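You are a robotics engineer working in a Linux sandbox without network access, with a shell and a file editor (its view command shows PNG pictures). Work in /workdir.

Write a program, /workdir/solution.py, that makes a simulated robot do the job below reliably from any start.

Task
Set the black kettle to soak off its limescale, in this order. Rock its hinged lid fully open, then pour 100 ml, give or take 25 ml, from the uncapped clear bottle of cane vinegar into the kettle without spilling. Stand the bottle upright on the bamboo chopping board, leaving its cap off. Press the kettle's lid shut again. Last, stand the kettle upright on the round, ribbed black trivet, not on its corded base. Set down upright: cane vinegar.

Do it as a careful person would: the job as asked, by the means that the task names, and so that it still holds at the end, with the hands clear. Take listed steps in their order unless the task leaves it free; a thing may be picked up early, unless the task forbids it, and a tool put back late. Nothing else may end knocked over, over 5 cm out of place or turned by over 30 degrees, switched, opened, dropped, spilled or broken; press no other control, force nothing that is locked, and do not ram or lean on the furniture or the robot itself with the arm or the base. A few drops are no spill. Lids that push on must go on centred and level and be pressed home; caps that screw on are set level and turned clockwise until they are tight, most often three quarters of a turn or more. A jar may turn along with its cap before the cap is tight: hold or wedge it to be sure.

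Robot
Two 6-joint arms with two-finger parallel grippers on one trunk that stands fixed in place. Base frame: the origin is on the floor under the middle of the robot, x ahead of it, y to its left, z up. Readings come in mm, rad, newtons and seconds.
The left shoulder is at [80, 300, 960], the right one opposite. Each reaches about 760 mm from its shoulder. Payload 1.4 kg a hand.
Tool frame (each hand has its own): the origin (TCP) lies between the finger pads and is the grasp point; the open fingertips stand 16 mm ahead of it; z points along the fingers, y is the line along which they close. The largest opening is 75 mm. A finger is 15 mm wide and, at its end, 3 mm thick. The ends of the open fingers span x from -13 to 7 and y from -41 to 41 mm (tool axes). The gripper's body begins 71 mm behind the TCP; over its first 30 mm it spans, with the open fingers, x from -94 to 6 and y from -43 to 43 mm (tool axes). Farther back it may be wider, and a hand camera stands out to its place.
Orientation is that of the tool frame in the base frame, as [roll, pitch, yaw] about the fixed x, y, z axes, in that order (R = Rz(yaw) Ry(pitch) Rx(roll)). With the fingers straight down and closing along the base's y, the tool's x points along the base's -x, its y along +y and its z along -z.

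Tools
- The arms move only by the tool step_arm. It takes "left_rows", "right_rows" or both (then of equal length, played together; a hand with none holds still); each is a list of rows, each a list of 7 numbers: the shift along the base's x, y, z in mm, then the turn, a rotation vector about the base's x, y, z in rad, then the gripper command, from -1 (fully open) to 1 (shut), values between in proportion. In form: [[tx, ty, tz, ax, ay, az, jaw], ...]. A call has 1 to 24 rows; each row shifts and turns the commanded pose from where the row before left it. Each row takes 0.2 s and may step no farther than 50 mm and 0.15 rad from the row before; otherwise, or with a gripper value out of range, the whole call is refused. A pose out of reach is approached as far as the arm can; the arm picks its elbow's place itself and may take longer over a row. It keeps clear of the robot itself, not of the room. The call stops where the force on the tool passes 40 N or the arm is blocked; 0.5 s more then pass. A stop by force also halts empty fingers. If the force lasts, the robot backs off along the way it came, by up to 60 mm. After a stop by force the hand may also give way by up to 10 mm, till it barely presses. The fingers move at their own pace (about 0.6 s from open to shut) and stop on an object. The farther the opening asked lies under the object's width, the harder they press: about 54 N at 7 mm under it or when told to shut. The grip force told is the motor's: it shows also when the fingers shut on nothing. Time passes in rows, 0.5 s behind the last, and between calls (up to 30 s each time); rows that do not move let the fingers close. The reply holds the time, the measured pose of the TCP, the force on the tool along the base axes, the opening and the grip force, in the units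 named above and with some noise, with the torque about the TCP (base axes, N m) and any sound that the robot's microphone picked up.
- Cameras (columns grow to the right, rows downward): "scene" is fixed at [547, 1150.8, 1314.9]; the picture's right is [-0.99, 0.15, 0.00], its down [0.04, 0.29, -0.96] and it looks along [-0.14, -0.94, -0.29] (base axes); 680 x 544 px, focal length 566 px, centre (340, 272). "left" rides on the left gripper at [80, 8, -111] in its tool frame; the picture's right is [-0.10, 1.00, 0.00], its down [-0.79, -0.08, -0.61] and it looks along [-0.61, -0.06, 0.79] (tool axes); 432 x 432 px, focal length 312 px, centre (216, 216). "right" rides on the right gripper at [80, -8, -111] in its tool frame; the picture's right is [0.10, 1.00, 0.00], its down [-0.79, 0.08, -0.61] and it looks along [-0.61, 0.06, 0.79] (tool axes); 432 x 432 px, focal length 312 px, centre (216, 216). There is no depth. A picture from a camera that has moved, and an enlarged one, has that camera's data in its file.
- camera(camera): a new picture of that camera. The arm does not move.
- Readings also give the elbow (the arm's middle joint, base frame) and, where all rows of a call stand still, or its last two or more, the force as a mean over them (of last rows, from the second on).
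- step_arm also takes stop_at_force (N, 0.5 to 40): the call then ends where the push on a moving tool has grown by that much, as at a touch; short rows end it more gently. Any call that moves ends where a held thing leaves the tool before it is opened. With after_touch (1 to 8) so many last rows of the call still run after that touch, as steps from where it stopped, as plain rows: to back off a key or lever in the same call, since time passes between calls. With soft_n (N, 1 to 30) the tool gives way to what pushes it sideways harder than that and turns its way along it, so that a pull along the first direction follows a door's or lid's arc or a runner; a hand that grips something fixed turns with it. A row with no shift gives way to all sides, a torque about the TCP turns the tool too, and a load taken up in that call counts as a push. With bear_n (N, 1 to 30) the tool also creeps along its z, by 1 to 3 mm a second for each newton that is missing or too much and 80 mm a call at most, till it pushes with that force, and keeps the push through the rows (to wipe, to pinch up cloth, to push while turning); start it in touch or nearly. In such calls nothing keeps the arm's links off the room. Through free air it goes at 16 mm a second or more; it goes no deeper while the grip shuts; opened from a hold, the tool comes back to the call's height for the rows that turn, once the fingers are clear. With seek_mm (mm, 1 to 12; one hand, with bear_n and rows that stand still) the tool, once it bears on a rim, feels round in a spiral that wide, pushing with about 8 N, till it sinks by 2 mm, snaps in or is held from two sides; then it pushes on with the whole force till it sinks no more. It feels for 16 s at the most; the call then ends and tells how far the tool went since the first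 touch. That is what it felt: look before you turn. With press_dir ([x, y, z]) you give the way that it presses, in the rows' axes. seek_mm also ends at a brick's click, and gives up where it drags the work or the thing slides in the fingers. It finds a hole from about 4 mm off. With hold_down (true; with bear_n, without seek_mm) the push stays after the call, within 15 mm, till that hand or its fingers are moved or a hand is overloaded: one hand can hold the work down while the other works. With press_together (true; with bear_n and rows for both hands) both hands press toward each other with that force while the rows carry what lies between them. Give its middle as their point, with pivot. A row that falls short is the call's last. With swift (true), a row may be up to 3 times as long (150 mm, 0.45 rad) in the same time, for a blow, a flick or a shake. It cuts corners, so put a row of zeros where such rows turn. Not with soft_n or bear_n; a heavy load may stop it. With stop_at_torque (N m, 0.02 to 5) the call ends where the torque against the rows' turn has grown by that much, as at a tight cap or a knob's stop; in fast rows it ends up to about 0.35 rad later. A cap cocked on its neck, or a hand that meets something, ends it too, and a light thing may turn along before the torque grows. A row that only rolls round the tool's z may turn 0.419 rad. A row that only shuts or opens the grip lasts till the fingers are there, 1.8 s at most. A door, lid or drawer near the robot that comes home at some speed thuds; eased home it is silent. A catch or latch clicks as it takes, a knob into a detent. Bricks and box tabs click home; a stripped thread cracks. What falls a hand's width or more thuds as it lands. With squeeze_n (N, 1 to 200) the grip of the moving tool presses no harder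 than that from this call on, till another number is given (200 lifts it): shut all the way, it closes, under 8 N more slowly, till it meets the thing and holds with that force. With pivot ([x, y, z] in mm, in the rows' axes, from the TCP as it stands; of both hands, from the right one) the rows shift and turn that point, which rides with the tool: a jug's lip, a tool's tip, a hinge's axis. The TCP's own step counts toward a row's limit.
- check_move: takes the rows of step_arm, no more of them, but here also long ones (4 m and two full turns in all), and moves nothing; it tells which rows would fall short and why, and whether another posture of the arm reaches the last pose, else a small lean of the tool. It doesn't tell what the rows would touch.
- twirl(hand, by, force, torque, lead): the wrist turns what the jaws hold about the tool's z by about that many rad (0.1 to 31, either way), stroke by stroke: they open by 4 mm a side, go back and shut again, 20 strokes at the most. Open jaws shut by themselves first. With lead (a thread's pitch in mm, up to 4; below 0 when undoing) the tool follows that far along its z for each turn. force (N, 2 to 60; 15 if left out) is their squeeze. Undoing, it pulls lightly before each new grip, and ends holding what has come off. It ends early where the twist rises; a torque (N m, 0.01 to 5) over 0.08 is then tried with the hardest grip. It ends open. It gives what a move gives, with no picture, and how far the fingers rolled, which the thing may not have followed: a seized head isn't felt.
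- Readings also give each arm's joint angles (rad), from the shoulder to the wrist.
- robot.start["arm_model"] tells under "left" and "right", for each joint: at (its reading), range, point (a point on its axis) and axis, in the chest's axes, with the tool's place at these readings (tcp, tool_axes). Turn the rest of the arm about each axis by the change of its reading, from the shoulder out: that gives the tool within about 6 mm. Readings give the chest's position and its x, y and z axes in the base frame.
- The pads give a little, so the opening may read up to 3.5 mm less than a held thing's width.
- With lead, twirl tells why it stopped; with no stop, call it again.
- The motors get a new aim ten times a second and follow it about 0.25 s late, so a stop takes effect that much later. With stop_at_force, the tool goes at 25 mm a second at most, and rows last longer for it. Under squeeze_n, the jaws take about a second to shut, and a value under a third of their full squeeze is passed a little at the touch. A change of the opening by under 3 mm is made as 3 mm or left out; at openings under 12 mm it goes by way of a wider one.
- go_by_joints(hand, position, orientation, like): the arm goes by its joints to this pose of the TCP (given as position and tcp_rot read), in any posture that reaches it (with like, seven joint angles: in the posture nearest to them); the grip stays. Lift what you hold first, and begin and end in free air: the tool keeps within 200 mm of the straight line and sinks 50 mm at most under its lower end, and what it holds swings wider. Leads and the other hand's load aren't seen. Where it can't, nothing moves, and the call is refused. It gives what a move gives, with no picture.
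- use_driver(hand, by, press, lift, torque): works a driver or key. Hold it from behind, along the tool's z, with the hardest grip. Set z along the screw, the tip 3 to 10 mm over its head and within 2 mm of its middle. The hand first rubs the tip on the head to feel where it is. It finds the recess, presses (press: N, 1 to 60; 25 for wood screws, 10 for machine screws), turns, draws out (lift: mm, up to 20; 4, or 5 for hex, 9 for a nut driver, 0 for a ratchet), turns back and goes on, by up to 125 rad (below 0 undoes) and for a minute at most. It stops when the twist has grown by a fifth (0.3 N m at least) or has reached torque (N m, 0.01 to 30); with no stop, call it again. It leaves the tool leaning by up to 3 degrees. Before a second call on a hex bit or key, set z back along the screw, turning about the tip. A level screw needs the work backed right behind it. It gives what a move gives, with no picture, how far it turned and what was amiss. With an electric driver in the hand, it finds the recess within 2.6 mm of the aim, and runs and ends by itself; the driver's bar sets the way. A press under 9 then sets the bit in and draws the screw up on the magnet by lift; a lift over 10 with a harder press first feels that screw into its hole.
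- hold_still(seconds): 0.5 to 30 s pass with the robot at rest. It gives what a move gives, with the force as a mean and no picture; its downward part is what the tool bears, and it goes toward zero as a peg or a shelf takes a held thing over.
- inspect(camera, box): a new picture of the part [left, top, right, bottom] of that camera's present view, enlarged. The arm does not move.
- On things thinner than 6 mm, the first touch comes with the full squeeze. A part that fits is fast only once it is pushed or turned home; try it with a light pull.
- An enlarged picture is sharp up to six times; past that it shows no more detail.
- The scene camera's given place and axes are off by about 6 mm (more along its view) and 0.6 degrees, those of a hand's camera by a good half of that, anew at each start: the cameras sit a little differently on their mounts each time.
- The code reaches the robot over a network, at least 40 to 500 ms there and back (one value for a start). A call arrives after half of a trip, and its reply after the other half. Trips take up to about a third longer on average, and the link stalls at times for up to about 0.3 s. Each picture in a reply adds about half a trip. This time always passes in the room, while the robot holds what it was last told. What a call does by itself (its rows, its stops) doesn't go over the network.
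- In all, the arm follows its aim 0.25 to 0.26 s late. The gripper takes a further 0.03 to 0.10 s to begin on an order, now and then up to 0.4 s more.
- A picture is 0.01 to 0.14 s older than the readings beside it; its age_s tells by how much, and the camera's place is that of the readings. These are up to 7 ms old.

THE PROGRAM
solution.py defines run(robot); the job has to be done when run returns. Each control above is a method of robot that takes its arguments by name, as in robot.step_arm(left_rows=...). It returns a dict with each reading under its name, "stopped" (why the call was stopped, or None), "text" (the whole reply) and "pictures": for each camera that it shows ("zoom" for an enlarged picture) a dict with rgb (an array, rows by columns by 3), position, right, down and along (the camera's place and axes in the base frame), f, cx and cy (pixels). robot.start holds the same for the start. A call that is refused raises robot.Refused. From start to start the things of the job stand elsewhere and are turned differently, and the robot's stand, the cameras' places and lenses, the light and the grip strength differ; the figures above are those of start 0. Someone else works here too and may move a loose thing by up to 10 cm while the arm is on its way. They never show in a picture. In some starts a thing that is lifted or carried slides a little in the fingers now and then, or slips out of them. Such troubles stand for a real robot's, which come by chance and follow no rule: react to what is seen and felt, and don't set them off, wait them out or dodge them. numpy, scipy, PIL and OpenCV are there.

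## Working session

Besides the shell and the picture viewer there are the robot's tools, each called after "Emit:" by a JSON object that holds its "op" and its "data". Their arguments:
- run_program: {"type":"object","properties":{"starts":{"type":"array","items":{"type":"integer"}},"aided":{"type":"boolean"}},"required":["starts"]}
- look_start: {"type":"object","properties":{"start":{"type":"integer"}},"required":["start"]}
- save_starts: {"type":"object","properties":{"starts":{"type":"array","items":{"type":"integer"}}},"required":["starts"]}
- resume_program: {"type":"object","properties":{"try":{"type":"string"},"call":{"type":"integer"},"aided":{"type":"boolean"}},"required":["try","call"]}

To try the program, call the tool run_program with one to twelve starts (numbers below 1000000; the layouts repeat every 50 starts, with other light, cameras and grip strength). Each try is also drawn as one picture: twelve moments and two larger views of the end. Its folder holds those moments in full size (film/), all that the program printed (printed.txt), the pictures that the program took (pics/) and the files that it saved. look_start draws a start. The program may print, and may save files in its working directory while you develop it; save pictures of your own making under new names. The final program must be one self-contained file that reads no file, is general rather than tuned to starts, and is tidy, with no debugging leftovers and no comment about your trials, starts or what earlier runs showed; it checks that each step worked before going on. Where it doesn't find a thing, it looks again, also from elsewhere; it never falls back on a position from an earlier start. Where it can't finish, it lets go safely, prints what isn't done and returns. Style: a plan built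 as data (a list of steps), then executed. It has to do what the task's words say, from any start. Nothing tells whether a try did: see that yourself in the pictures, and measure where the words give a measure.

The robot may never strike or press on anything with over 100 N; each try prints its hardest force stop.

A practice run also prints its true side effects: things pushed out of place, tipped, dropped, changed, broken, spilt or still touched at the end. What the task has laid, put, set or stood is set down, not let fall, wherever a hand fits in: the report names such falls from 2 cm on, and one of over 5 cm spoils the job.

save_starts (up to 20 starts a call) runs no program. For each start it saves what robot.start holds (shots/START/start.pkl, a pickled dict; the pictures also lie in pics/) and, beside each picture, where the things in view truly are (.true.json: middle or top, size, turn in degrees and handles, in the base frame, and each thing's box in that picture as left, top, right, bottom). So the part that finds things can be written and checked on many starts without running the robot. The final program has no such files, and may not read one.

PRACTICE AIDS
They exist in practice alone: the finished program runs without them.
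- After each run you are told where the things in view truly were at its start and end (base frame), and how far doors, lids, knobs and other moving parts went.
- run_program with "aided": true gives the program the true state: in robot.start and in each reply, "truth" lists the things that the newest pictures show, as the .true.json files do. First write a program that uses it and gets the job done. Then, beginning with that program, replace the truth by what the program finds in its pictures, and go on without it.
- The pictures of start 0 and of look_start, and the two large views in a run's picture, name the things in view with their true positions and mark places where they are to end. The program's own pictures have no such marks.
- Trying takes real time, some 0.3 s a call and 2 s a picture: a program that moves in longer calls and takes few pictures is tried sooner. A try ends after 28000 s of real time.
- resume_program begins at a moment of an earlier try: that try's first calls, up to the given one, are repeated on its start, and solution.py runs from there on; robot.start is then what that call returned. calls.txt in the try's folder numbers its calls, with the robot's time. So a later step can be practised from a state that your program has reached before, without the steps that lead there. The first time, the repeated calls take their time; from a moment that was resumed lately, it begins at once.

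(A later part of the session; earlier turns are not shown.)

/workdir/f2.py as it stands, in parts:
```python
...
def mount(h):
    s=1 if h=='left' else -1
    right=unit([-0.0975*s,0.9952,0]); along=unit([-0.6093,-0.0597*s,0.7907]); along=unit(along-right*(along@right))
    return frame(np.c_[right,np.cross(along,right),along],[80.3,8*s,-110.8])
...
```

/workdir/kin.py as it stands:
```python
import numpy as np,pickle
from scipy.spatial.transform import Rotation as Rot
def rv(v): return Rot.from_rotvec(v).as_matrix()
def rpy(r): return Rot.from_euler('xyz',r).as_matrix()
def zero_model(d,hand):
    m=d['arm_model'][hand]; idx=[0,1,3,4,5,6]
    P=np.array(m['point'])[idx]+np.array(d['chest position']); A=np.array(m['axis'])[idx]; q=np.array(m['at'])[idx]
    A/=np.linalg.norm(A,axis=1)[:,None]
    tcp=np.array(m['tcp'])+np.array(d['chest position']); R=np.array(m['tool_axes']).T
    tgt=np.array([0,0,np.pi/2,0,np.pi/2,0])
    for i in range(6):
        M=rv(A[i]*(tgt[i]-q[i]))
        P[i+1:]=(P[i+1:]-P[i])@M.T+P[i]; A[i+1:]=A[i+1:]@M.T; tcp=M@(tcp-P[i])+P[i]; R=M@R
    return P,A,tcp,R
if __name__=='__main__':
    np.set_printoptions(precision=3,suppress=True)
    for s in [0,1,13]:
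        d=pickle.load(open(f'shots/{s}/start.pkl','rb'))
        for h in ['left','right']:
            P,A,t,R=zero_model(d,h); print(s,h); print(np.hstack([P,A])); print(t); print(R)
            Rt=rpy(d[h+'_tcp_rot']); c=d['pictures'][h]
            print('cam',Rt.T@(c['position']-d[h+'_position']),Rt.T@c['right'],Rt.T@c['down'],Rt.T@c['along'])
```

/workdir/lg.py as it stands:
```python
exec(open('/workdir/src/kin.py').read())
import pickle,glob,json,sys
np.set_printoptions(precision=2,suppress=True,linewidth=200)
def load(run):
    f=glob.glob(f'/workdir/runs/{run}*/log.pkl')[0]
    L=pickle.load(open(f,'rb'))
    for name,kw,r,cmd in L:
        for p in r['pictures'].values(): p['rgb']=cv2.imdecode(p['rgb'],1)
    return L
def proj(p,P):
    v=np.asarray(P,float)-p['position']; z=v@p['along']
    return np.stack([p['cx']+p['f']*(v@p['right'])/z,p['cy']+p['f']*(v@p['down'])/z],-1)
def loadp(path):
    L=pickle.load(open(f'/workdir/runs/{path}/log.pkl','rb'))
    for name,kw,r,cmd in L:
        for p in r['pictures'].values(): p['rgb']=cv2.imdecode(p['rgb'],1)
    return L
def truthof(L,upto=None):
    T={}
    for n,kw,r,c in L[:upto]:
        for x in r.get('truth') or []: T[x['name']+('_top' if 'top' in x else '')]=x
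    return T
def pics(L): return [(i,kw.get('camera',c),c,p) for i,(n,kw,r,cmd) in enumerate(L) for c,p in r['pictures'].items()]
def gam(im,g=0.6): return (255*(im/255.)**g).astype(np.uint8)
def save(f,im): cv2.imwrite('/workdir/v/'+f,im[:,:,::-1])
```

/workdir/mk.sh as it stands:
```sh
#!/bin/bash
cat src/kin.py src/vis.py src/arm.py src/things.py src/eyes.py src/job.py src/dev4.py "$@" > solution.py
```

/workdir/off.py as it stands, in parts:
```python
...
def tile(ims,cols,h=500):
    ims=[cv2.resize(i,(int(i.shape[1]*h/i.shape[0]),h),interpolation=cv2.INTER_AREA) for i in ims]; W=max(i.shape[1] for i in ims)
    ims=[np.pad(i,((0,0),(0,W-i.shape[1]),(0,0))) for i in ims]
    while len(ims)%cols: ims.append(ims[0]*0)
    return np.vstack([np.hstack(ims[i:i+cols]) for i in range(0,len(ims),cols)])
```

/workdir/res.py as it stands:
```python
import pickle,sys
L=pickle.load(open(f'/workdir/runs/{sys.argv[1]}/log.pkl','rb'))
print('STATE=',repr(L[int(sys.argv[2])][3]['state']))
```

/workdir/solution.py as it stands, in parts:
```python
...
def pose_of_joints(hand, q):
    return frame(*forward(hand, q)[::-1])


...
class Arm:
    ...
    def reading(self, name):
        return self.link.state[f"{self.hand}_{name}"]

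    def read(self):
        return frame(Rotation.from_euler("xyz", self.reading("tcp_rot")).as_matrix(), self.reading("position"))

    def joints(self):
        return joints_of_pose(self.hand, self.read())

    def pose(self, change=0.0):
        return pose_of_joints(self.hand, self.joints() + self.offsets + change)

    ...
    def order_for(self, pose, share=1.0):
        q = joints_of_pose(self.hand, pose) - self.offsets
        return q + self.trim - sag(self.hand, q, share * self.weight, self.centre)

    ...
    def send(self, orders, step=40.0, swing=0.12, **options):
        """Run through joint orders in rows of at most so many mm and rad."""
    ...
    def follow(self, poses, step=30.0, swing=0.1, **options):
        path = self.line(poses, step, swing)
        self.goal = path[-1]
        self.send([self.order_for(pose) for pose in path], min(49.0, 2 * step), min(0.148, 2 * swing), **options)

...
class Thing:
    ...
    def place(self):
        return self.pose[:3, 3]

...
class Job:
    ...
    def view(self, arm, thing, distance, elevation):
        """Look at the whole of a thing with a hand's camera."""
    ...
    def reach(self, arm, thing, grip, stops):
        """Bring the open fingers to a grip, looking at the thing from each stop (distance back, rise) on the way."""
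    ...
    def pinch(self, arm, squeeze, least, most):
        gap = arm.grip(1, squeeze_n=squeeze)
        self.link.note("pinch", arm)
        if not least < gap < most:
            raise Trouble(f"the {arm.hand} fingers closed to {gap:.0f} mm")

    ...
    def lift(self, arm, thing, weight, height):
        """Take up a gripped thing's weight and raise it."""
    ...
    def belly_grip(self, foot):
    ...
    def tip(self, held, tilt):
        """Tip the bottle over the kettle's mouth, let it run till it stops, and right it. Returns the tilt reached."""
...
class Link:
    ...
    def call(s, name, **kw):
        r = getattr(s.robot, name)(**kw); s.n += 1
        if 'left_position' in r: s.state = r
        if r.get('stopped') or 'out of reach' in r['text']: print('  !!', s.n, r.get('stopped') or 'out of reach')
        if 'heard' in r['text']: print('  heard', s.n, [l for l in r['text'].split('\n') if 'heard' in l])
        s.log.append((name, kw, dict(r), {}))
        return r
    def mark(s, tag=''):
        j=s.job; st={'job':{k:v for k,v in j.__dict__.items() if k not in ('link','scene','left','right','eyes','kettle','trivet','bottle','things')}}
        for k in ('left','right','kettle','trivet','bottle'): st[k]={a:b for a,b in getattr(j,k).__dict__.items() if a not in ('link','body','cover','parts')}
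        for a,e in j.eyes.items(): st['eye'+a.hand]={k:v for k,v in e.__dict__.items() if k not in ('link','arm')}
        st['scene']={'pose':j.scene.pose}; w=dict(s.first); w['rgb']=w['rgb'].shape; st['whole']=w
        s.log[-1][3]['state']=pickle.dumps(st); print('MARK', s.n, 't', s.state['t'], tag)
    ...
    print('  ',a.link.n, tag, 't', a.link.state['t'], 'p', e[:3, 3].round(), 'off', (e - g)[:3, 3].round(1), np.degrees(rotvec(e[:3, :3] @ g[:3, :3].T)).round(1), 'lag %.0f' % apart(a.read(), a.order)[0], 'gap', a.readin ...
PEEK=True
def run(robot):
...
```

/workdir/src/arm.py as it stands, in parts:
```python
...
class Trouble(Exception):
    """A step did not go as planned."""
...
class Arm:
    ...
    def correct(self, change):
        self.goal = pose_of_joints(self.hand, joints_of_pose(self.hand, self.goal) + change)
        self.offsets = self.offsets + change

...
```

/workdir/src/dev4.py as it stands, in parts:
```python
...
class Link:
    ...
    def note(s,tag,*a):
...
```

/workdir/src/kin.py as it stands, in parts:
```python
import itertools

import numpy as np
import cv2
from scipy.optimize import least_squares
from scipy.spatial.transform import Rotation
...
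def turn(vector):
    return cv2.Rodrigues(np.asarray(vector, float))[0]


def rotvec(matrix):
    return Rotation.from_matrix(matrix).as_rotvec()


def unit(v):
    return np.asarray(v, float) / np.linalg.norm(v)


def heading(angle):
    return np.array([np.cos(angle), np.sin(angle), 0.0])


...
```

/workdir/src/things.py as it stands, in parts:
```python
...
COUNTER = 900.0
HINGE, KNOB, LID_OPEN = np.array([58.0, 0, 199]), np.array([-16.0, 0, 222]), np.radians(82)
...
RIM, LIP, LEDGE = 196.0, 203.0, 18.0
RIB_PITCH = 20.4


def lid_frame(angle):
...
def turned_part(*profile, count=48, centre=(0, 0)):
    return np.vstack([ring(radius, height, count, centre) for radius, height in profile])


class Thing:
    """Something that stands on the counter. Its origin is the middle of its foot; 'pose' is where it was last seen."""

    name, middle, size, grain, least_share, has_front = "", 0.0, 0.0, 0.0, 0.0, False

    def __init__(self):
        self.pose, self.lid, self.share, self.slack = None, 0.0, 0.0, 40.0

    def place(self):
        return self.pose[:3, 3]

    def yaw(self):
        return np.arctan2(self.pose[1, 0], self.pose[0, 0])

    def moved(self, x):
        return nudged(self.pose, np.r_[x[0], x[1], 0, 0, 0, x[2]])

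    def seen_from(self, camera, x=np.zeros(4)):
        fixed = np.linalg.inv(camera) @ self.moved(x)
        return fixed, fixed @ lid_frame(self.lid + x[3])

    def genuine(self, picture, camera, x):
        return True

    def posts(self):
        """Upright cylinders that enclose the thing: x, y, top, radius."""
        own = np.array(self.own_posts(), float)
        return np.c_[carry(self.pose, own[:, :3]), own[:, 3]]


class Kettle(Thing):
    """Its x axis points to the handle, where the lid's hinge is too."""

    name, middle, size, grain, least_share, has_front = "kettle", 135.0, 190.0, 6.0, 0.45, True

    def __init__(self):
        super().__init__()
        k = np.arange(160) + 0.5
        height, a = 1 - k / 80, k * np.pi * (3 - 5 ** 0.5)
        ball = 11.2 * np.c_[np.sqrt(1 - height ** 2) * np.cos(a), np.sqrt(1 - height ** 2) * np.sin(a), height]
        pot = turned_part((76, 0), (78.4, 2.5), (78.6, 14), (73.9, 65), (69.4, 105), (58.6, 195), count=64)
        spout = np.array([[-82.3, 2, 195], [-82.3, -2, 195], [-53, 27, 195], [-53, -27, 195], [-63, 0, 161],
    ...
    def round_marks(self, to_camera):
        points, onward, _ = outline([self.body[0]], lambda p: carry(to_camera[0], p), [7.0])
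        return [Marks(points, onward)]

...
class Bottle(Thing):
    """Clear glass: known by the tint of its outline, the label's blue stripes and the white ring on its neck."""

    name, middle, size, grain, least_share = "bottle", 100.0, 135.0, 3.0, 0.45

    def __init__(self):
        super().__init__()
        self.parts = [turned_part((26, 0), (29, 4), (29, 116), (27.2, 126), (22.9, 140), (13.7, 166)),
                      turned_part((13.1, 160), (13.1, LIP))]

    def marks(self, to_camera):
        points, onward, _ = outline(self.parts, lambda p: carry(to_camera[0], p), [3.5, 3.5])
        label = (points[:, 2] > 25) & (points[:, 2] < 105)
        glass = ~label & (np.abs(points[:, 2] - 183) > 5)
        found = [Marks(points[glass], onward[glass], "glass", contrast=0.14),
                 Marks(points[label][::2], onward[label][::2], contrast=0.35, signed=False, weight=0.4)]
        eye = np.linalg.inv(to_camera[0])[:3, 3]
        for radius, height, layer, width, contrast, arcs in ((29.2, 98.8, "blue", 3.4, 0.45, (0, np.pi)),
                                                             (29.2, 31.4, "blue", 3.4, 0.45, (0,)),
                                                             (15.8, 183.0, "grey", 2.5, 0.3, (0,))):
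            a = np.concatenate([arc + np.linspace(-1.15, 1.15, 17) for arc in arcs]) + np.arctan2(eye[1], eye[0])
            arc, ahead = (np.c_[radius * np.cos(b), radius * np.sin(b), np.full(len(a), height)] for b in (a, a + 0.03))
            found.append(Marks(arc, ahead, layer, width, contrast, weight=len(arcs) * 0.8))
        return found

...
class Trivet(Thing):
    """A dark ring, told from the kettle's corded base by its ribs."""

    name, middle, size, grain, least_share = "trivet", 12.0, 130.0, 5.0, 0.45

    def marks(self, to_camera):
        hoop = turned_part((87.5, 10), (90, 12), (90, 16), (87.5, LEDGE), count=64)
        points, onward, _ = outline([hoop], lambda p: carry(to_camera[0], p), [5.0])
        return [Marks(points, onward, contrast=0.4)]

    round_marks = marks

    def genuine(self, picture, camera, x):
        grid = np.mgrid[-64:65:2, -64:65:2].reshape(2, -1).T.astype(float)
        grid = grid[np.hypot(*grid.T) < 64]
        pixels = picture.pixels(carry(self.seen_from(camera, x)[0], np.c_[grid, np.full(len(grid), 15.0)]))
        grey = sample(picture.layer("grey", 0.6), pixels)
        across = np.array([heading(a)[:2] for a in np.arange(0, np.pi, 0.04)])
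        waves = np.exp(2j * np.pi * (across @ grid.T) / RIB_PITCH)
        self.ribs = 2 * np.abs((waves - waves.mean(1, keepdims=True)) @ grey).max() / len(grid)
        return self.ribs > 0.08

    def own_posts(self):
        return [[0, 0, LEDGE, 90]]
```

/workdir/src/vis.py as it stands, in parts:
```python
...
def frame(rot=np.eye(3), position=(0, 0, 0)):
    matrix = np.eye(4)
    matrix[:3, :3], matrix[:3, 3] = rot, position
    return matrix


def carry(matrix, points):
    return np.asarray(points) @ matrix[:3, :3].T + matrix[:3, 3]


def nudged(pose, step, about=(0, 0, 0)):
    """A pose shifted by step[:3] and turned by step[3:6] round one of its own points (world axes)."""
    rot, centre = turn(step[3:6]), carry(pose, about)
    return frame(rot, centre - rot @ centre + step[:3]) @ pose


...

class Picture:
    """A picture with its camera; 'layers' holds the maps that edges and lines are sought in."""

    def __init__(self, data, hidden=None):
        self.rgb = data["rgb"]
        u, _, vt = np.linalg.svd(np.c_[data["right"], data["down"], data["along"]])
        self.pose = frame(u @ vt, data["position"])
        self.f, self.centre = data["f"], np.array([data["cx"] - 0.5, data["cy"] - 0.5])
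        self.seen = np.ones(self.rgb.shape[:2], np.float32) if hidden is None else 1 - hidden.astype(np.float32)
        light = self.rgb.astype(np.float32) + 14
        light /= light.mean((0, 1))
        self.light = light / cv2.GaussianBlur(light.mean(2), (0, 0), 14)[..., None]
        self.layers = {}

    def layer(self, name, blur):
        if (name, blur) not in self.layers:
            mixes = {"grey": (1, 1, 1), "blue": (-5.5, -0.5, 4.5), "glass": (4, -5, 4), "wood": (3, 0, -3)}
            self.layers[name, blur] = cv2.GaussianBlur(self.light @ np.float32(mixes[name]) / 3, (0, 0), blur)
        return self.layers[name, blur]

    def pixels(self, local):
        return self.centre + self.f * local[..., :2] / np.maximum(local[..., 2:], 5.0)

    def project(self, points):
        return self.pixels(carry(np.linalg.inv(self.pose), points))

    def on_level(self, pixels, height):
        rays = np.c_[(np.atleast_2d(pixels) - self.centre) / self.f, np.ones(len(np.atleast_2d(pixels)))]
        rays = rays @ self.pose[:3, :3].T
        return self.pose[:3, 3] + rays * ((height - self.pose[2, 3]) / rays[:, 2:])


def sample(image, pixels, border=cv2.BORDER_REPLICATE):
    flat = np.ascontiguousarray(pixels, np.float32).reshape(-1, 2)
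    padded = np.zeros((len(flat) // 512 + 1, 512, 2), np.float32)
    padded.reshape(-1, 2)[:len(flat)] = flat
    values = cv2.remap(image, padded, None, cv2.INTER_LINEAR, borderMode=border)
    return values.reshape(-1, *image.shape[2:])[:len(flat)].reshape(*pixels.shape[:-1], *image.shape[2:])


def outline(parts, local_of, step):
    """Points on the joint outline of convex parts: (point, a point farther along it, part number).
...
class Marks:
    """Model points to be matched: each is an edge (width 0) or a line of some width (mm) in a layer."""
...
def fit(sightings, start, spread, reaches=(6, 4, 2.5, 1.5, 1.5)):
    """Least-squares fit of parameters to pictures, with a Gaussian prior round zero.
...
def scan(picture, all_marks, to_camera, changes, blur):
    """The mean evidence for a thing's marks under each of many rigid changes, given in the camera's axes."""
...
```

```bash
cd /workdir && cat > k2.py <<'EOF'
def main(d,j):
    arm,bottle=j.right,j.bottle
    j.view(arm, bottle, 290, 15)
    j.reach(arm, bottle, j.belly_grip(bottle.place()), [(100, 15), (50, 0)])
    j.pinch(arm, 28, 50, 61)
    held = np.linalg.inv(arm.pose()) @ bottle.pose
    j.lift(arm, bottle, 2.0, 50)
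    def weigh(tag,sync):
        arm.follow([j.scale], 20); arm.trim = np.zeros(6)
        order, dither = arm.order_for(j.scale), np.array([0, 0.03, 0.03, 0.06, 0, 0]); G=[]
        if sync:
            P=pose_of_joints('right',order); t=d.state['t']
            r=d.call('go_by_joints',hand='right',position=P[:3,3].tolist(),orientation=Rotation.from_matrix(P[:3,:3]).as_euler('xyz').tolist(),like=list(arm.reading('joint angles'))); arm.order=P
        for side in [-1] + [1, -1] * 4:
            arm.send([order + side * share * dither for share in (0.6, 1, 0.75, 0.5, 0.25, 0, 0)], 49, 0.148)
            G.append(np.r_[(arm.joints()-order)*1000,(arm.read()-arm.order)[2,3]])
        G=np.array(G[1:]); print(tag,sync,G.mean(0).round(1),'sd z',(G[::2,6]+G[1::2,6]).std(ddof=1)/2,'gap',arm.reading('finger_gap'))
    weigh('first',False); weigh('again',True)
    for k in range(2):
        j.tip(held,74); weigh('tipped',False); weigh('again',True)
    d.mark('held')
EOF
python3 res.py 022_start1 102 > cmd.py && ./mk.sh cmd.py k2.py && sed -i 's/^PEEK=True/PEEK=False/' solution.py
```

```text
(no output)
```

Emit:
{"op": "resume_program", "data": {"try": "022_start1", "call": 102}}

```text
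start 1: the program ran to its end; ended at 330 s after 88 calls; force stops 0; side effects: vinegar is still touched; picture: runs/024_start1/film.png
truly, at the start (base frame, mm): kettle lid middle [520.0, -240.0, 1099.0], turned to -0.0 degrees (shut 0.0, open 82.0); cane vinegar bottle middle [666.0, 137.0, 1001.0], turned 17.0 degrees; kettle middle [535.0, -216.0, 998.0], turned 60.0 degrees; chopping board top [610.0, 470.0, 918.0], turned -90.0 degrees; trivet top [503.0, 23.0, 918.0], turned -1.0 degrees; bottle cap middle [550.0, 190.0, 909.0], turned -90.0 degrees; mug middle [530.0, -460.0, 947.0], turned -150.0 degrees; spotted baking dish middle [550.0, 500.0, 939.0], turned -105.0 degrees; kettle switch middle [630.0, -243.0, 922.0], turned to -0.0 degrees (shut 0.0, open 14.0); trivet middle [503.0, 23.0, 909.0], turned -1.0 degrees; browned chicken drumstick middle [580.0, 464.0, 947.0], turned -90.0 degrees; browned chicken thigh middle [534.0, 540.0, 946.0], turned -90.0 degrees; bamboo chopping board middle [615.0, 469.0, 914.0], turned -92.0 degrees; crockery cupboard door middle [455.0, 287.0, 510.0], turned to 0.0 degrees (shut 0.0, open 94.0)
truly, at the end (base frame, mm): kettle lid middle [538.0, -270.0, 1156.0], turned to 81.9 degrees (shut 0.0, open 82.0); cane vinegar bottle middle [501.0, 22.0, 1093.0], turned -1.0 degrees; kettle middle [531.0, -249.0, 998.0], turned -73.0 degrees; chopping board top [610.0, 470.0, 918.0], turned -90.0 degrees; trivet top [503.0, 23.0, 918.0], turned -1.0 degrees; trivet middle [503.0, 23.0, 909.0], turned -1.0 degrees; bottle cap middle [550.0, 190.0, 909.0], turned -90.0 degrees; lime middle [787.0, -33.0, 930.0], turned -92.0 degrees; lime middle [809.0, 5.0, 929.0], turned -92.0 degrees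; red onion middle [804.0, -80.0, 934.0], turned -92.0 degrees; copper wire basket middle [843.0, -44.0, 950.0], turned -90.0 degrees; white deep plate middle [843.0, -44.0, 918.0], turned -90.0 degrees; red onion middle [876.0, -11.0, 933.0], turned -90.0 degrees; red onion middle [876.0, -76.0, 936.0], turned -90.0 degrees
truly, parts that move: kettle lid turns from 0 (shut) to 82 (open) degrees: -0 at the start, -0 to 82 on the way, 81.9 at the end; kettle switch turns from 0 (shut) to 14 (open) degrees: -0 at the start, -0 to -0 on the way, 0 at the end; crockery cupboard door turns from 0 (shut) to 94 (open) degrees: 0 at the start, 0 to 0 on the way, 0 at the end
   look 2 bottle share 0.59 x [ 0.2  0.5  0.   0.3 -0.2 -0.3 -0.5 -0.8 -0.   0. ] 
   look 4 bottle share 0.74 x [ 0.1  0.3 -0.3  0.3  0.1 -0.2  0.3 -0.2  0.   0. ] 
   look 7 bottle share 0.75 x [-0.1 -0.2 -0.2  0.  -0.1  0.1  0.1  0.2  0.   0. ] 
   11 pinch t 171.3 p [ 495.   14. 1016.] off [-1.1  0.9 -1.2] [-0.2  0.4  0.1] lag 2 gap 56.9 ofs [ 0.5  1.6 -1.4  3.1 -2.5 -0.4]
first False [  0.9  15.2  14.4  44.3  -5.4   1.3 -24.9] sd z 0.29860788111949277 gap 56.7
again True [  0.2  14.1  14.4  46.5  -0.7  -0.1 -24.8] sd z 1.8305281569354162 gap 56.7
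   40 tip 74.0 short -0.06 t 229.5 p [ 492. -110. 1147.] off [0.5 0.4 1.4] [-0.2  0.2 -0.1] lag 18 gap 56.7 ofs [ 0.5  1.6 -1.4  3.1 -2.5 -0.4]
tipped False [ -0.8  18.3   9.3  49.4  -1.4  -0.2 -25.3] sd z 0.23228933107944413 gap 56.7
again True [ -0.9  15.2  13.4  45.2   0.9  -0.3 -24.7] sd z 0.9366384930519559 gap 56.7
   66 tip 74.0 short -0.10 t 287.7 p [ 492. -111. 1147.] off [ 0.3 -0.   1.2] [-0.3  0.3  0.1] lag 18 gap 56.7 ofs [ 0.5  1.6 -1.4  3.1 -2.5 -0.4]
tipped False [ -1.6  15.8  11.4  47.8  -1.7   0.1 -24.6] sd z 1.491364028889887 gap 56.7
again True [ -0.5  16.8  11.5  45.9  -0.7   0.1 -24.8] sd z 0.8072587358875057 gap 56.7
MARK 88 t 330.2 held
```

```bash
cd /workdir && cp -r src src_old && python3 - <<'EOF'
import numpy as np
prof=np.array([(26,0),(29,4),(29,116),(27.2,126),(22.9,140),(13.7,166),(13.1,203)])
z=np.arange(1.5,203,1.); r=np.interp(z,prof[:,1],prof[:,0])-0.8
def V(t):
    a=np.radians(t); d=r[-1]-(203-z)/np.tan(a)
    d=np.clip(d/r,-1,1); return (r*r*(np.arccos(d)-d*np.sqrt(1-d*d))).sum()/1000
print([(t,round(V(t))) for t in (60,66,70,74,77,80,83,86,88,90,92,94,96,100)], (np.pi*r*r).sum()/1000)
EOF
cat > src/eyes.py <<'EOF'


# ---------------------------------------------------------------- looking

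WORK_AREA = ((320, 840), (-480, 330))
BOARD_SIZE = (460, 372)
FINGER = np.array([[-50.6, 39.9, -35.2], [-18.5, 37.9, 1.7], [-5.6, 37.8, 15.8], [6.2, 38.2, 16.6],
                   [4.8, 41.0, 14.2], [5.0, 45.4, -11.3], [5.8, 57.4, -41.7]])

# The joints' readings are off in ways that turn the hand more than they shift it, and by some play besides.
OFFSET_MODES = np.radians([[0, 1.9, -2.4, 2.4, 0, 0], [-0.9, 0, 0, 0, 1.7, 0], [0, 0, 0, 0, 0, 2.5]])
JOINT_PLAY = np.radians([0.3, 0.3, 0.4, 0.6, 0.6, 0.5])


def match(sights, camera_of, start, spread, reaches):
    """Fit a camera (six numbers) and the things it shows (x, y, yaw and lid of each) to (picture, thing) pairs."""
    def sighting(k, picture, thing):
        return picture, thing.marks, lambda x: thing.seen_from(camera_of(x[:6]), x[6 + 4 * k:10 + 4 * k])
    return fit([sighting(k, *sight) for k, sight in enumerate(sights)], start, np.maximum(spread, 1e-4), reaches)


def search(picture, thing, level):
    """The likeliest poses of a thing within the work area, the best first."""
    (x0, x1), (y0, y1) = WORK_AREA
    places = np.mgrid[x0:x1:thing.grain, y0:y1:thing.grain].reshape(2, -1).T
    facing = np.arctan2(*(picture.pose[:2, 3] - places).T[::-1])
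    poses = np.tile(np.eye(4), (len(places), 1, 1))
    poses[:, :3, :3] = Rotation.from_rotvec(np.outer(facing, Z)).as_matrix()
    poses[:, :2, 3], poses[:, 2, 3] = places, level
    to_camera = np.linalg.inv(picture.pose) @ poses
    model = to_camera[np.argmin(np.linalg.norm(places - places.mean(0), axis=1))]
    changes = to_camera @ np.linalg.inv(model)
    scores = scan(picture, thing.round_marks((model, model)), (model, model), changes, 0.4 * thing.grain)
    for _ in range(5):
        best = np.argmax(scores)
        yield poses[best]
        scores[np.linalg.norm(places - places[best], axis=1) < 60] = -1


def turnings(picture, thing):
    """The thing at those turns of its body and its lid that a picture bears out best."""
    shifts = np.array([frame(position=(u, v, 0)) for u in (-2.5, 0, 2.5) for v in (-2.5, 0, 2.5)])

    def support(guess):
        to_camera = guess.seen_from(picture.pose)
        marks = guess.marks(to_camera)
        blur = np.clip(1.8 * picture.f / to_camera[0][2, 3], 1, 4).round()
        return (scan(picture, marks, to_camera, shifts, blur).max() - 0.4) * len(marks[0].points)

    guesses = [thing.at(thing.moved((0, 0, yaw)), lid) for yaw in np.arange(0, 6.28, 0.25) for lid in (0, LID_OPEN)]
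    return sorted(guesses, key=support, reverse=True)[:3]


def locate(picture, thing, slack, wobble):
    """The thing as a picture shows it within slack (mm) of its pose, or None. Wobble (rad) is the camera's doubt."""
    span = np.arange(-slack, slack + 1, 0.7 * thing.grain)
    guesses = np.array([(u, v, 0, 0) for u in span for v in span])
    here = thing.seen_from(picture.pose)
    changes = np.array([frame(position=picture.pose[:3, :3].T @ guess[:3]) for guess in guesses])
    best = guesses[np.argmax(scan(picture, thing.marks(here), here, changes, 0.7 * thing.grain))]
    spread = np.r_[2, 2, 4, [wobble] * 3, slack, slack, np.array([0.25, 0.1]) * thing.has_front]
    x, (share,), _ = match([(picture, thing)], lambda x: nudged(picture.pose, x), np.r_[np.zeros(6), best],
                           spread, (8, 5, 3, 2, 1.5))
    if share < LEAST_SHARE:
        return None
    found = thing.at(thing.moved(x[6:]), thing.lid + x[9])
    found.share, found.picture = share, picture
    return found


def discover(wide, thing, level, close_up, wobble):
    """The thing as found anywhere in a wide picture and borne out by a closer one, or None."""
    for pose in search(wide, thing, level):
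        guess = thing.at(pose, thing.lid)
        picture = close_up(guess)
        rivals = turnings(picture, guess) if thing.has_front else [guess]
        found = [locate(picture, rival, 18.0, wobble) for rival in rivals]
        found = [rival for rival in found if rival and rival.genuine(picture)]
        if found:
            return max(found, key=lambda r: (r.share - 0.5) * len(r.marks(r.seen_from(picture.pose))[0].points))
    return None


def free_spot(picture, near):
    """A place on the chopping board with bare wood all round it, or None."""
    level, cell = COUNTER + LEDGE, 4.0
    colours = cv2.GaussianBlur(np.log(picture.rgb.astype(np.float32) + 8), (0, 0), 1)
    pixels = picture.project(np.mgrid[400:800:10, -400:200:10, level:level + 1].reshape(3, -1).T)
    plain = sample(colours, pixels)[sample(picture.seen, pixels, cv2.BORDER_CONSTANT) > 0.99]
    red, green, blue = (colours - np.median(plain[plain[:, 1] >= np.median(plain[:, 1])], 0)).transpose(2, 0, 1)
    wood = picture.seen * ((red - blue > 0.09) & (red - green > 0.03) & (red > -0.5))
    u, v = np.mgrid[-520:520:cell, -520:520:cell]
    sizes = [tuple(int((side + rim) / cell) | 1 for side in BOARD_SIZE) for rim in (-48, 0, 48)]

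    def board_at(yaw):
        places = u[..., None] * heading(yaw) + v[..., None] * heading(yaw + np.pi / 2) + (580, 380, level)
        bare = sample(wood, picture.project(places), cv2.BORDER_CONSTANT)
        core, whole, wider = (cv2.boxFilter(bare, -1, size, normalize=False, borderType=cv2.BORDER_CONSTANT)
                              for size in sizes)
        scores = (2 * whole - core - wider) / (np.prod(sizes[1]) - np.prod(sizes[0]))
        middle = np.unravel_index(np.argmax(scores), scores.shape)
        inside = (abs(v - v[middle]) < BOARD_SIZE[0] / 2 - 20) & (abs(u - u[middle]) < BOARD_SIZE[1] / 2 - 20)
        return scores[middle], places, ((bare > 0.5) & inside).astype(np.uint8)

    score, places, bare = max(map(board_at, np.arange(0, np.pi, np.pi / 60)), key=lambda board: board[0])
    room = cell * cv2.distanceTransform(cv2.medianBlur(bare, 7), cv2.DIST_L2, 5)
    best = np.unravel_index(np.argmax(np.minimum(room, 70) - 0.12 * np.linalg.norm(places - near, axis=2)), room.shape)
    return places[best] if score > 0.12 and room[best] > 36 else None


class SceneCamera:
    """The fixed camera: it finds things anywhere on the counter, to a centimetre or two."""

    def __init__(self, link):
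        self.link = link
        self.whole = Picture(link.start["pictures"]["scene"])
        self.given = self.whole.pose

    def take(self):
        return Picture(self.link.call("camera", camera="scene")["pictures"]["scene"], self.whole.pose)

    def zoom(self, points):
        pixels, size = self.whole.project(points), np.array(self.whole.rgb.shape[1::-1])
        low = np.clip(pixels.min(0), 0, size - 20)
        box = [int(v) for v in (*low, *np.clip(pixels.max(0), low + 20, size))]
        return Picture(self.link.call("inspect", camera="scene", box=box)["pictures"]["zoom"], self.whole.pose)

    def close_up(self, thing):
        corners = np.array([(s, 0, t) for s in (-1, 1) for t in (-1, 1)]) * thing.size
        return self.zoom(thing.place() + thing.middle * Z + corners)

    def confirm(self, thing, others=()):
        """The thing as seen near its pose, or None. What the other things cover is left out."""
        picture = self.close_up(thing)
        picture.hide([carry(np.linalg.inv(picture.pose) @ other.pose, part) for other in others for part in other.body])
        return locate(picture, thing, 30.0, 0.0005)

    def find(self, thing, level):
        wide = self.zoom([(x, y, z) for x in WORK_AREA[0] for y in WORK_AREA[1] for z in (COUNTER, COUNTER + 260)])
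        return discover(wide, thing, level, self.close_up, 0.0005)

    def calibrate(self, found):
        """Things of known size show how the camera truly points."""
        spread = np.concatenate([[4, 4, 4, 0.007, 0.007, 0.007]] + [[40, 40, 0.1 * t.has_front, 0] for t in found])
        pose = self.whole.pose
        start = np.r_[(pose - self.given)[:3, 3], rotvec(pose[:3, :3] @ self.given[:3, :3].T), np.zeros(4 * len(found))]
        x, _, _ = match([(thing.picture, thing) for thing in found], lambda x: nudged(self.given, x), start, spread,
                        (5, 4, 3, 2, 1.5, 1.2))
        self.whole.pose = nudged(self.given, x[:6])
        for k, thing in enumerate(found):
            thing.pose = thing.moved(x[6 + 4 * k:])


class HandCamera:
    """The camera on a gripper: it shows where a thing is from the fingers, and how the hand truly points."""

    def __init__(self, link, arm):
        self.link, self.arm, self.doubt = link, arm, 1.0
        side = 1 if arm.hand == "left" else -1
        right, along = unit([-0.0975 * side, 0.9952, 0]), np.array([-0.6093, -0.0597 * side, 0.7907])
        along = unit(along - right * (along @ right))
        self.mount = frame(np.c_[right, np.cross(along, right), along], [80.3, 8 * side, -110.8])

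    def shoot(self):
        return self.link.call("camera", camera=self.arm.hand)["pictures"][self.arm.hand]

    def calibrate(self):
        """The open fingers' outlines, at the start and now, show how the camera sits on its mount."""
        run = np.r_[0, np.cumsum(np.linalg.norm(np.diff(FINGER, axis=0), axis=1))]
        at = np.arange(0.5, run[-1] - 1, 1.5)
        a, b = (np.stack([np.interp(at + d, run, c) for c in FINGER.T], 1) for d in (0, 0.5))
        marks = Marks(np.vstack([a, a * (1, -1, 1)]), np.vstack([b, (2 * a - b) * (1, -1, 1)]))
        sightings = [(Picture(shot), lambda _: [marks], lambda x: [np.linalg.inv(nudged(self.mount, x))] * 2)
                     for shot in (self.link.start["pictures"][self.arm.hand], self.shoot())]
        x, shares, _ = fit(sightings, np.zeros(6), [2.5, 2.5, 2.5, 0.004, 0.004, 0.004], (7, 5, 3, 2, 1.5, 1))
        if max(shares) > 0.5:
            self.mount = nudged(self.mount, x)

    def take(self, covering=()):
        """A picture in which the gripper, and any other parts given in its frame, count as unseen."""
        picture = Picture(self.shoot(), self.arm.pose() @ self.mount)
        finger = np.vstack([FINGER, [[6, 66, -60], [-60, 66, -70], [-60, 40, -45]]])
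        finger = finger + Y * (self.arm.reading("finger_gap") - 75) / 2
        body = [[8, -90, -64], [8, 90, -64], [-90, 90, -80], [-90, -90, -80]]
        picture.hide([carry(np.linalg.inv(self.mount), part) for part in (finger, finger * (1, -1, 1), body, *covering)])
        return picture

    def measure(self, thing, slack, twist, swing):
        """What a picture shows the arm's offsets and a thing's x, y, yaw and lid to be off by.
        Slack (mm), twist and swing (rad) are the doubts about the thing's place, yaw and lid."""
        arm, load = self.arm, self.arm.load
        picture = self.take([carry(load.seat, part) for part in load.thing.body] if load else ())
        modes = np.linalg.cholesky(self.doubt ** 2 * OFFSET_MODES.T @ OFFSET_MODES + np.diag(JOINT_PLAY ** 2))
        here = thing.seen_from(picture.pose)
        middle = carry(here[0], thing.middle * Z)
        span = np.linspace(-1, 1, 29) * (0.03 + 0.08 * self.doubt + 2 * slack / middle[2])
        steps = np.array([(*(1.3 * slack * depth * unit(middle)), u, v, 0.05 * self.doubt * roll)
                          for u in span for v in span for roll in (-1, 0, 1) for depth in (-1, 0, 1)])
        changes = np.tile(np.eye(4), (len(steps), 1, 1))
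        changes[:, :3, :3], changes[:, :3, 3] = Rotation.from_rotvec(steps[:, 3:]).as_matrix(), steps[:, :3]
        best = changes[np.argmax(scan(picture, thing.marks(here), here, changes, 2.0))]
        spread = np.r_[np.ones(6), slack, slack, np.array([twist, swing]) * thing.has_front + 1e-4]

        def camera_of(x):
            return arm.pose(modes @ x) @ self.mount

        def off_best(x):
            corners = np.array([[0, 0, 0], [0, 0, 2 * thing.middle], [60, 0, thing.middle], [0, 60, thing.middle]])
            miss = carry(thing.seen_from(camera_of(x[:6]), x[6:])[0], corners) - carry(best @ here[0], corners)
            return np.r_[(miss / (1, 1, 6)).ravel(), x / spread]

        start = least_squares(off_best, np.zeros(10), x_scale=spread, max_nfev=8).x
        x, (share,), _ = match([(picture, thing)], camera_of, start, spread, (7, 6, 4, 3, 2, 1.5, 1.2))
        self.link.note("look", picture, thing.seen_from(camera_of(x[:6]), x[6:]), thing, x, spread, share)
        if share < LEAST_SHARE or np.abs(x / spread).max() > 5:
            raise Trouble(f"the {thing.name} is not where it was last seen")
        return modes @ x[:6], x[6:]

    def look(self, thing, slack, twist=0.1, swing=0.03):
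        """Correct a thing's pose and the arm's offsets from a picture."""
        change, x = self.measure(thing, slack, twist, swing)
        self.arm.correct(change)
        thing.pose, thing.lid, thing.doubt = thing.moved(x), thing.lid + x[3], 0.0
        self.doubt = 0.3

    def look_at_load(self):
        """Correct the pose that the held thing has in the fingers."""
        load, picture = self.arm.load, self.take()

        def seat_of(x):
            return frame(turn(x[3:]), x[:3]) @ load.seat

        def to_camera(x):
            return [np.linalg.inv(self.mount) @ seat_of(x)] * 2

        here, span = to_camera(np.zeros(6)), np.arange(-18, 19, 2.0)
        guesses = np.array([(u, 0, v, 0, a, 0) for u in span for v in span[5:-5] for a in (-0.08, -0.04, 0, 0.04, 0.08)])
        changes = np.array([to_camera(guess)[0] for guess in guesses]) @ np.linalg.inv(here[0])
        best = guesses[np.argmax(scan(picture, load.thing.marks(here), here, changes, 2.0))]
        x, (share,), _ = fit([(picture, load.thing.marks, to_camera)], best, [8, 1, 3, 0.01, 0.04, 0.01], (4, 3, 2, 1.5))
        self.link.note("seat", picture, to_camera(x), load.thing, x, share)
        if share < LEAST_SHARE:
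            raise Trouble(f"the {load.thing.name} does not sit in the fingers as it should")
        load.seat = seat_of(x * (1, 0, 1, 0, 1, 0))
EOF
python3 - <<'EOF'
import re
p='/workdir/src/vis.py'; s=open(p).read()
a=s.index('class Picture:'); b=s.index('def sample(')
s=s[:a]+'''class Picture:
    """A picture with its camera's pose; 'layers' holds the maps that edges and lines are sought in."""

    MIXES = {"grey": (1, 1, 1), "blue": (-5.5, -0.5, 4.5), "glass": (4, -5, 4)}

    def __init__(self, data, pose=None):
        u, _, vt = np.linalg.svd(np.c_[data["right"], data["down"], data["along"]])
        self.rgb, self.pose = data["rgb"], frame(u @ vt, data["position"]) if pose is None else pose
        self.f, self.centre = data["f"], np.array([data["cx"] - 0.5, data["cy"] - 0.5])
        self.seen = np.ones(self.rgb.shape[:2], np.float32)
        light = self.rgb.astype(np.float32) + 14
        light /= light.mean((0, 1))
        self.light = light / cv2.GaussianBlur(light.mean(2), (0, 0), 14)[..., None]
        self.layers = {}

    def layer(self, name, blur):
        if (name, blur) not in self.layers:
            self.layers[name, blur] = cv2.GaussianBlur(self.light @ np.float32(self.MIXES[name]) / 3, (0, 0), blur)
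        return self.layers[name, blur]

    def pixels(self, local):
        return self.centre + self.f * local[..., :2] / np.maximum(local[..., 2:], 5.0)

    def project(self, points):
        return self.pixels(carry(np.linalg.inv(self.pose), points))

    def hide(self, parts):
        """Count as unseen what convex parts, given in the camera's axes, cover."""
        hidden = np.zeros(self.seen.shape, np.uint8)
        for part in parts:
            cv2.fillConvexPoly(hidden, cv2.convexHull(self.pixels(part).round().astype(np.int32)), 1)
        self.seen = self.seen * (1 - cv2.dilate(hidden, np.ones((9, 9))))


'''+s[b:]
open(p,'w').write(s)
p='/workdir/src/things.py'; s=open(p).read()
s=s.replace('''RIB_PITCH = 20.4
''','''RIB_PITCH = 20.4
LEAST_SHARE = 0.45
''')
s=s.replace('''    """Something that stands on the counter. Its origin is the middle of its foot; 'pose' is where it was last seen."""

    name, middle, size, grain, least_share, has_front = "", 0.0, 0.0, 0.0, 0.0, False

    def __init__(self):
        self.pose, self.lid, self.share, self.slack = None, 0.0, 0.0, 40.0
''','''    """Something that stands upright. Its origin is the middle of its foot; 'pose' is where it was last seen,
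    and 'doubt' (mm) is 0 once a hand has looked at it there."""

    name, middle, size, grain, has_front = "", 0.0, 0.0, 0.0, False

    def __init__(self):
        self.pose, self.lid, self.doubt = None, 0.0, 0.0
        self.picture, self.share = None, 0.0

    def at(self, pose, lid=0.0):
        other = copy.copy(self)
        other.pose, other.lid = pose, lid
        return other
''')
s=s.replace('''    def genuine(self, picture, camera, x):
        return True''','''    def genuine(self, picture):
        return True''')
s=s.replace('name, middle, size, grain, least_share, has_front = "kettle", 135.0, 190.0, 6.0, 0.45, True','name, middle, size, grain, has_front = "kettle", 135.0, 190.0, 6.0, True')
s=s.replace('name, middle, size, grain, least_share = "bottle", 100.0, 135.0, 3.0, 0.45','name, middle, size, grain = "bottle", 100.0, 135.0, 3.0')
s=s.replace('name, middle, size, grain, least_share = "trivet", 12.0, 130.0, 5.0, 0.45','name, middle, size, grain = "trivet", 12.0, 130.0, 5.0')
s=s.replace('''        self.parts = [turned_part((26, 0), (29, 4), (29, 116), (27.2, 126), (22.9, 140), (13.7, 166)),
                      turned_part''','''        self.body = [turned_part((26, 0), (29, 4), (29, 116), (27.2, 126), (22.9, 140), (13.7, 166)),
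                     turned_part''').replace('outline(self.parts,','outline(self.body,')
s=s.replace('''    def genuine(self, picture, camera, x):
        grid''','''    def genuine(self, picture):
        grid''').replace('pixels = picture.pixels(carry(self.seen_from(camera, x)[0], np.c_[grid, np.full(len(grid), 15.0)]))','pixels = picture.project(carry(self.pose, np.c_[grid, np.full(len(grid), 15.0)]))')
s=s.replace('''        self.ribs = 2 * np.abs((waves - waves.mean(1, keepdims=True)) @ grey).max() / len(grid)
        return self.ribs > 0.08''','''        return 2 * np.abs((waves - waves.mean(1, keepdims=True)) @ grey).max() / len(grid) > 0.08''')
open(p,'w').write(s)
p='/workdir/src/kin.py'; s=open(p).read()
s=s.replace('import itertools\n\nimport numpy as np\nimport cv2\n','import contextlib\nimport copy\nimport itertools\nfrom dataclasses import dataclass\n\nimport cv2\nimport numpy as np\n')
open(p,'w').write(s)
EOF
python3 - <<'EOF'
exec(open('/workdir/lg.py').read())
L=loadp('022_start1'); s=L[0][2]['pictures']['scene']; z=L[10][2]['pictures']['zoom']
for k in ('position','right','down','along','f','cx','cy'): print(k,s[k],z[k])
EOF
```

```text
[(60, 369), (66, 362), (70, 349), (74, 328), (77, 302), (80, 261), (83, 207), (86, 151), (88, 114), (90, 79), (92, 48), (94, 22), (96, 7), (100, 0)] 380.1261955969655
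position [ 993.2  986.1 1480.8] [ 993.2  986.1 1480.8]
right [-0.83  0.56  0.  ] [-0.83  0.56  0.  ]
down [ 0.23  0.34 -0.91] [ 0.23  0.34 -0.91]
along [-0.51 -0.75 -0.41] [-0.51 -0.75 -0.41]
f 568.2 2176.9
cx 340.0 594.8
cy 272.0 114.9
```

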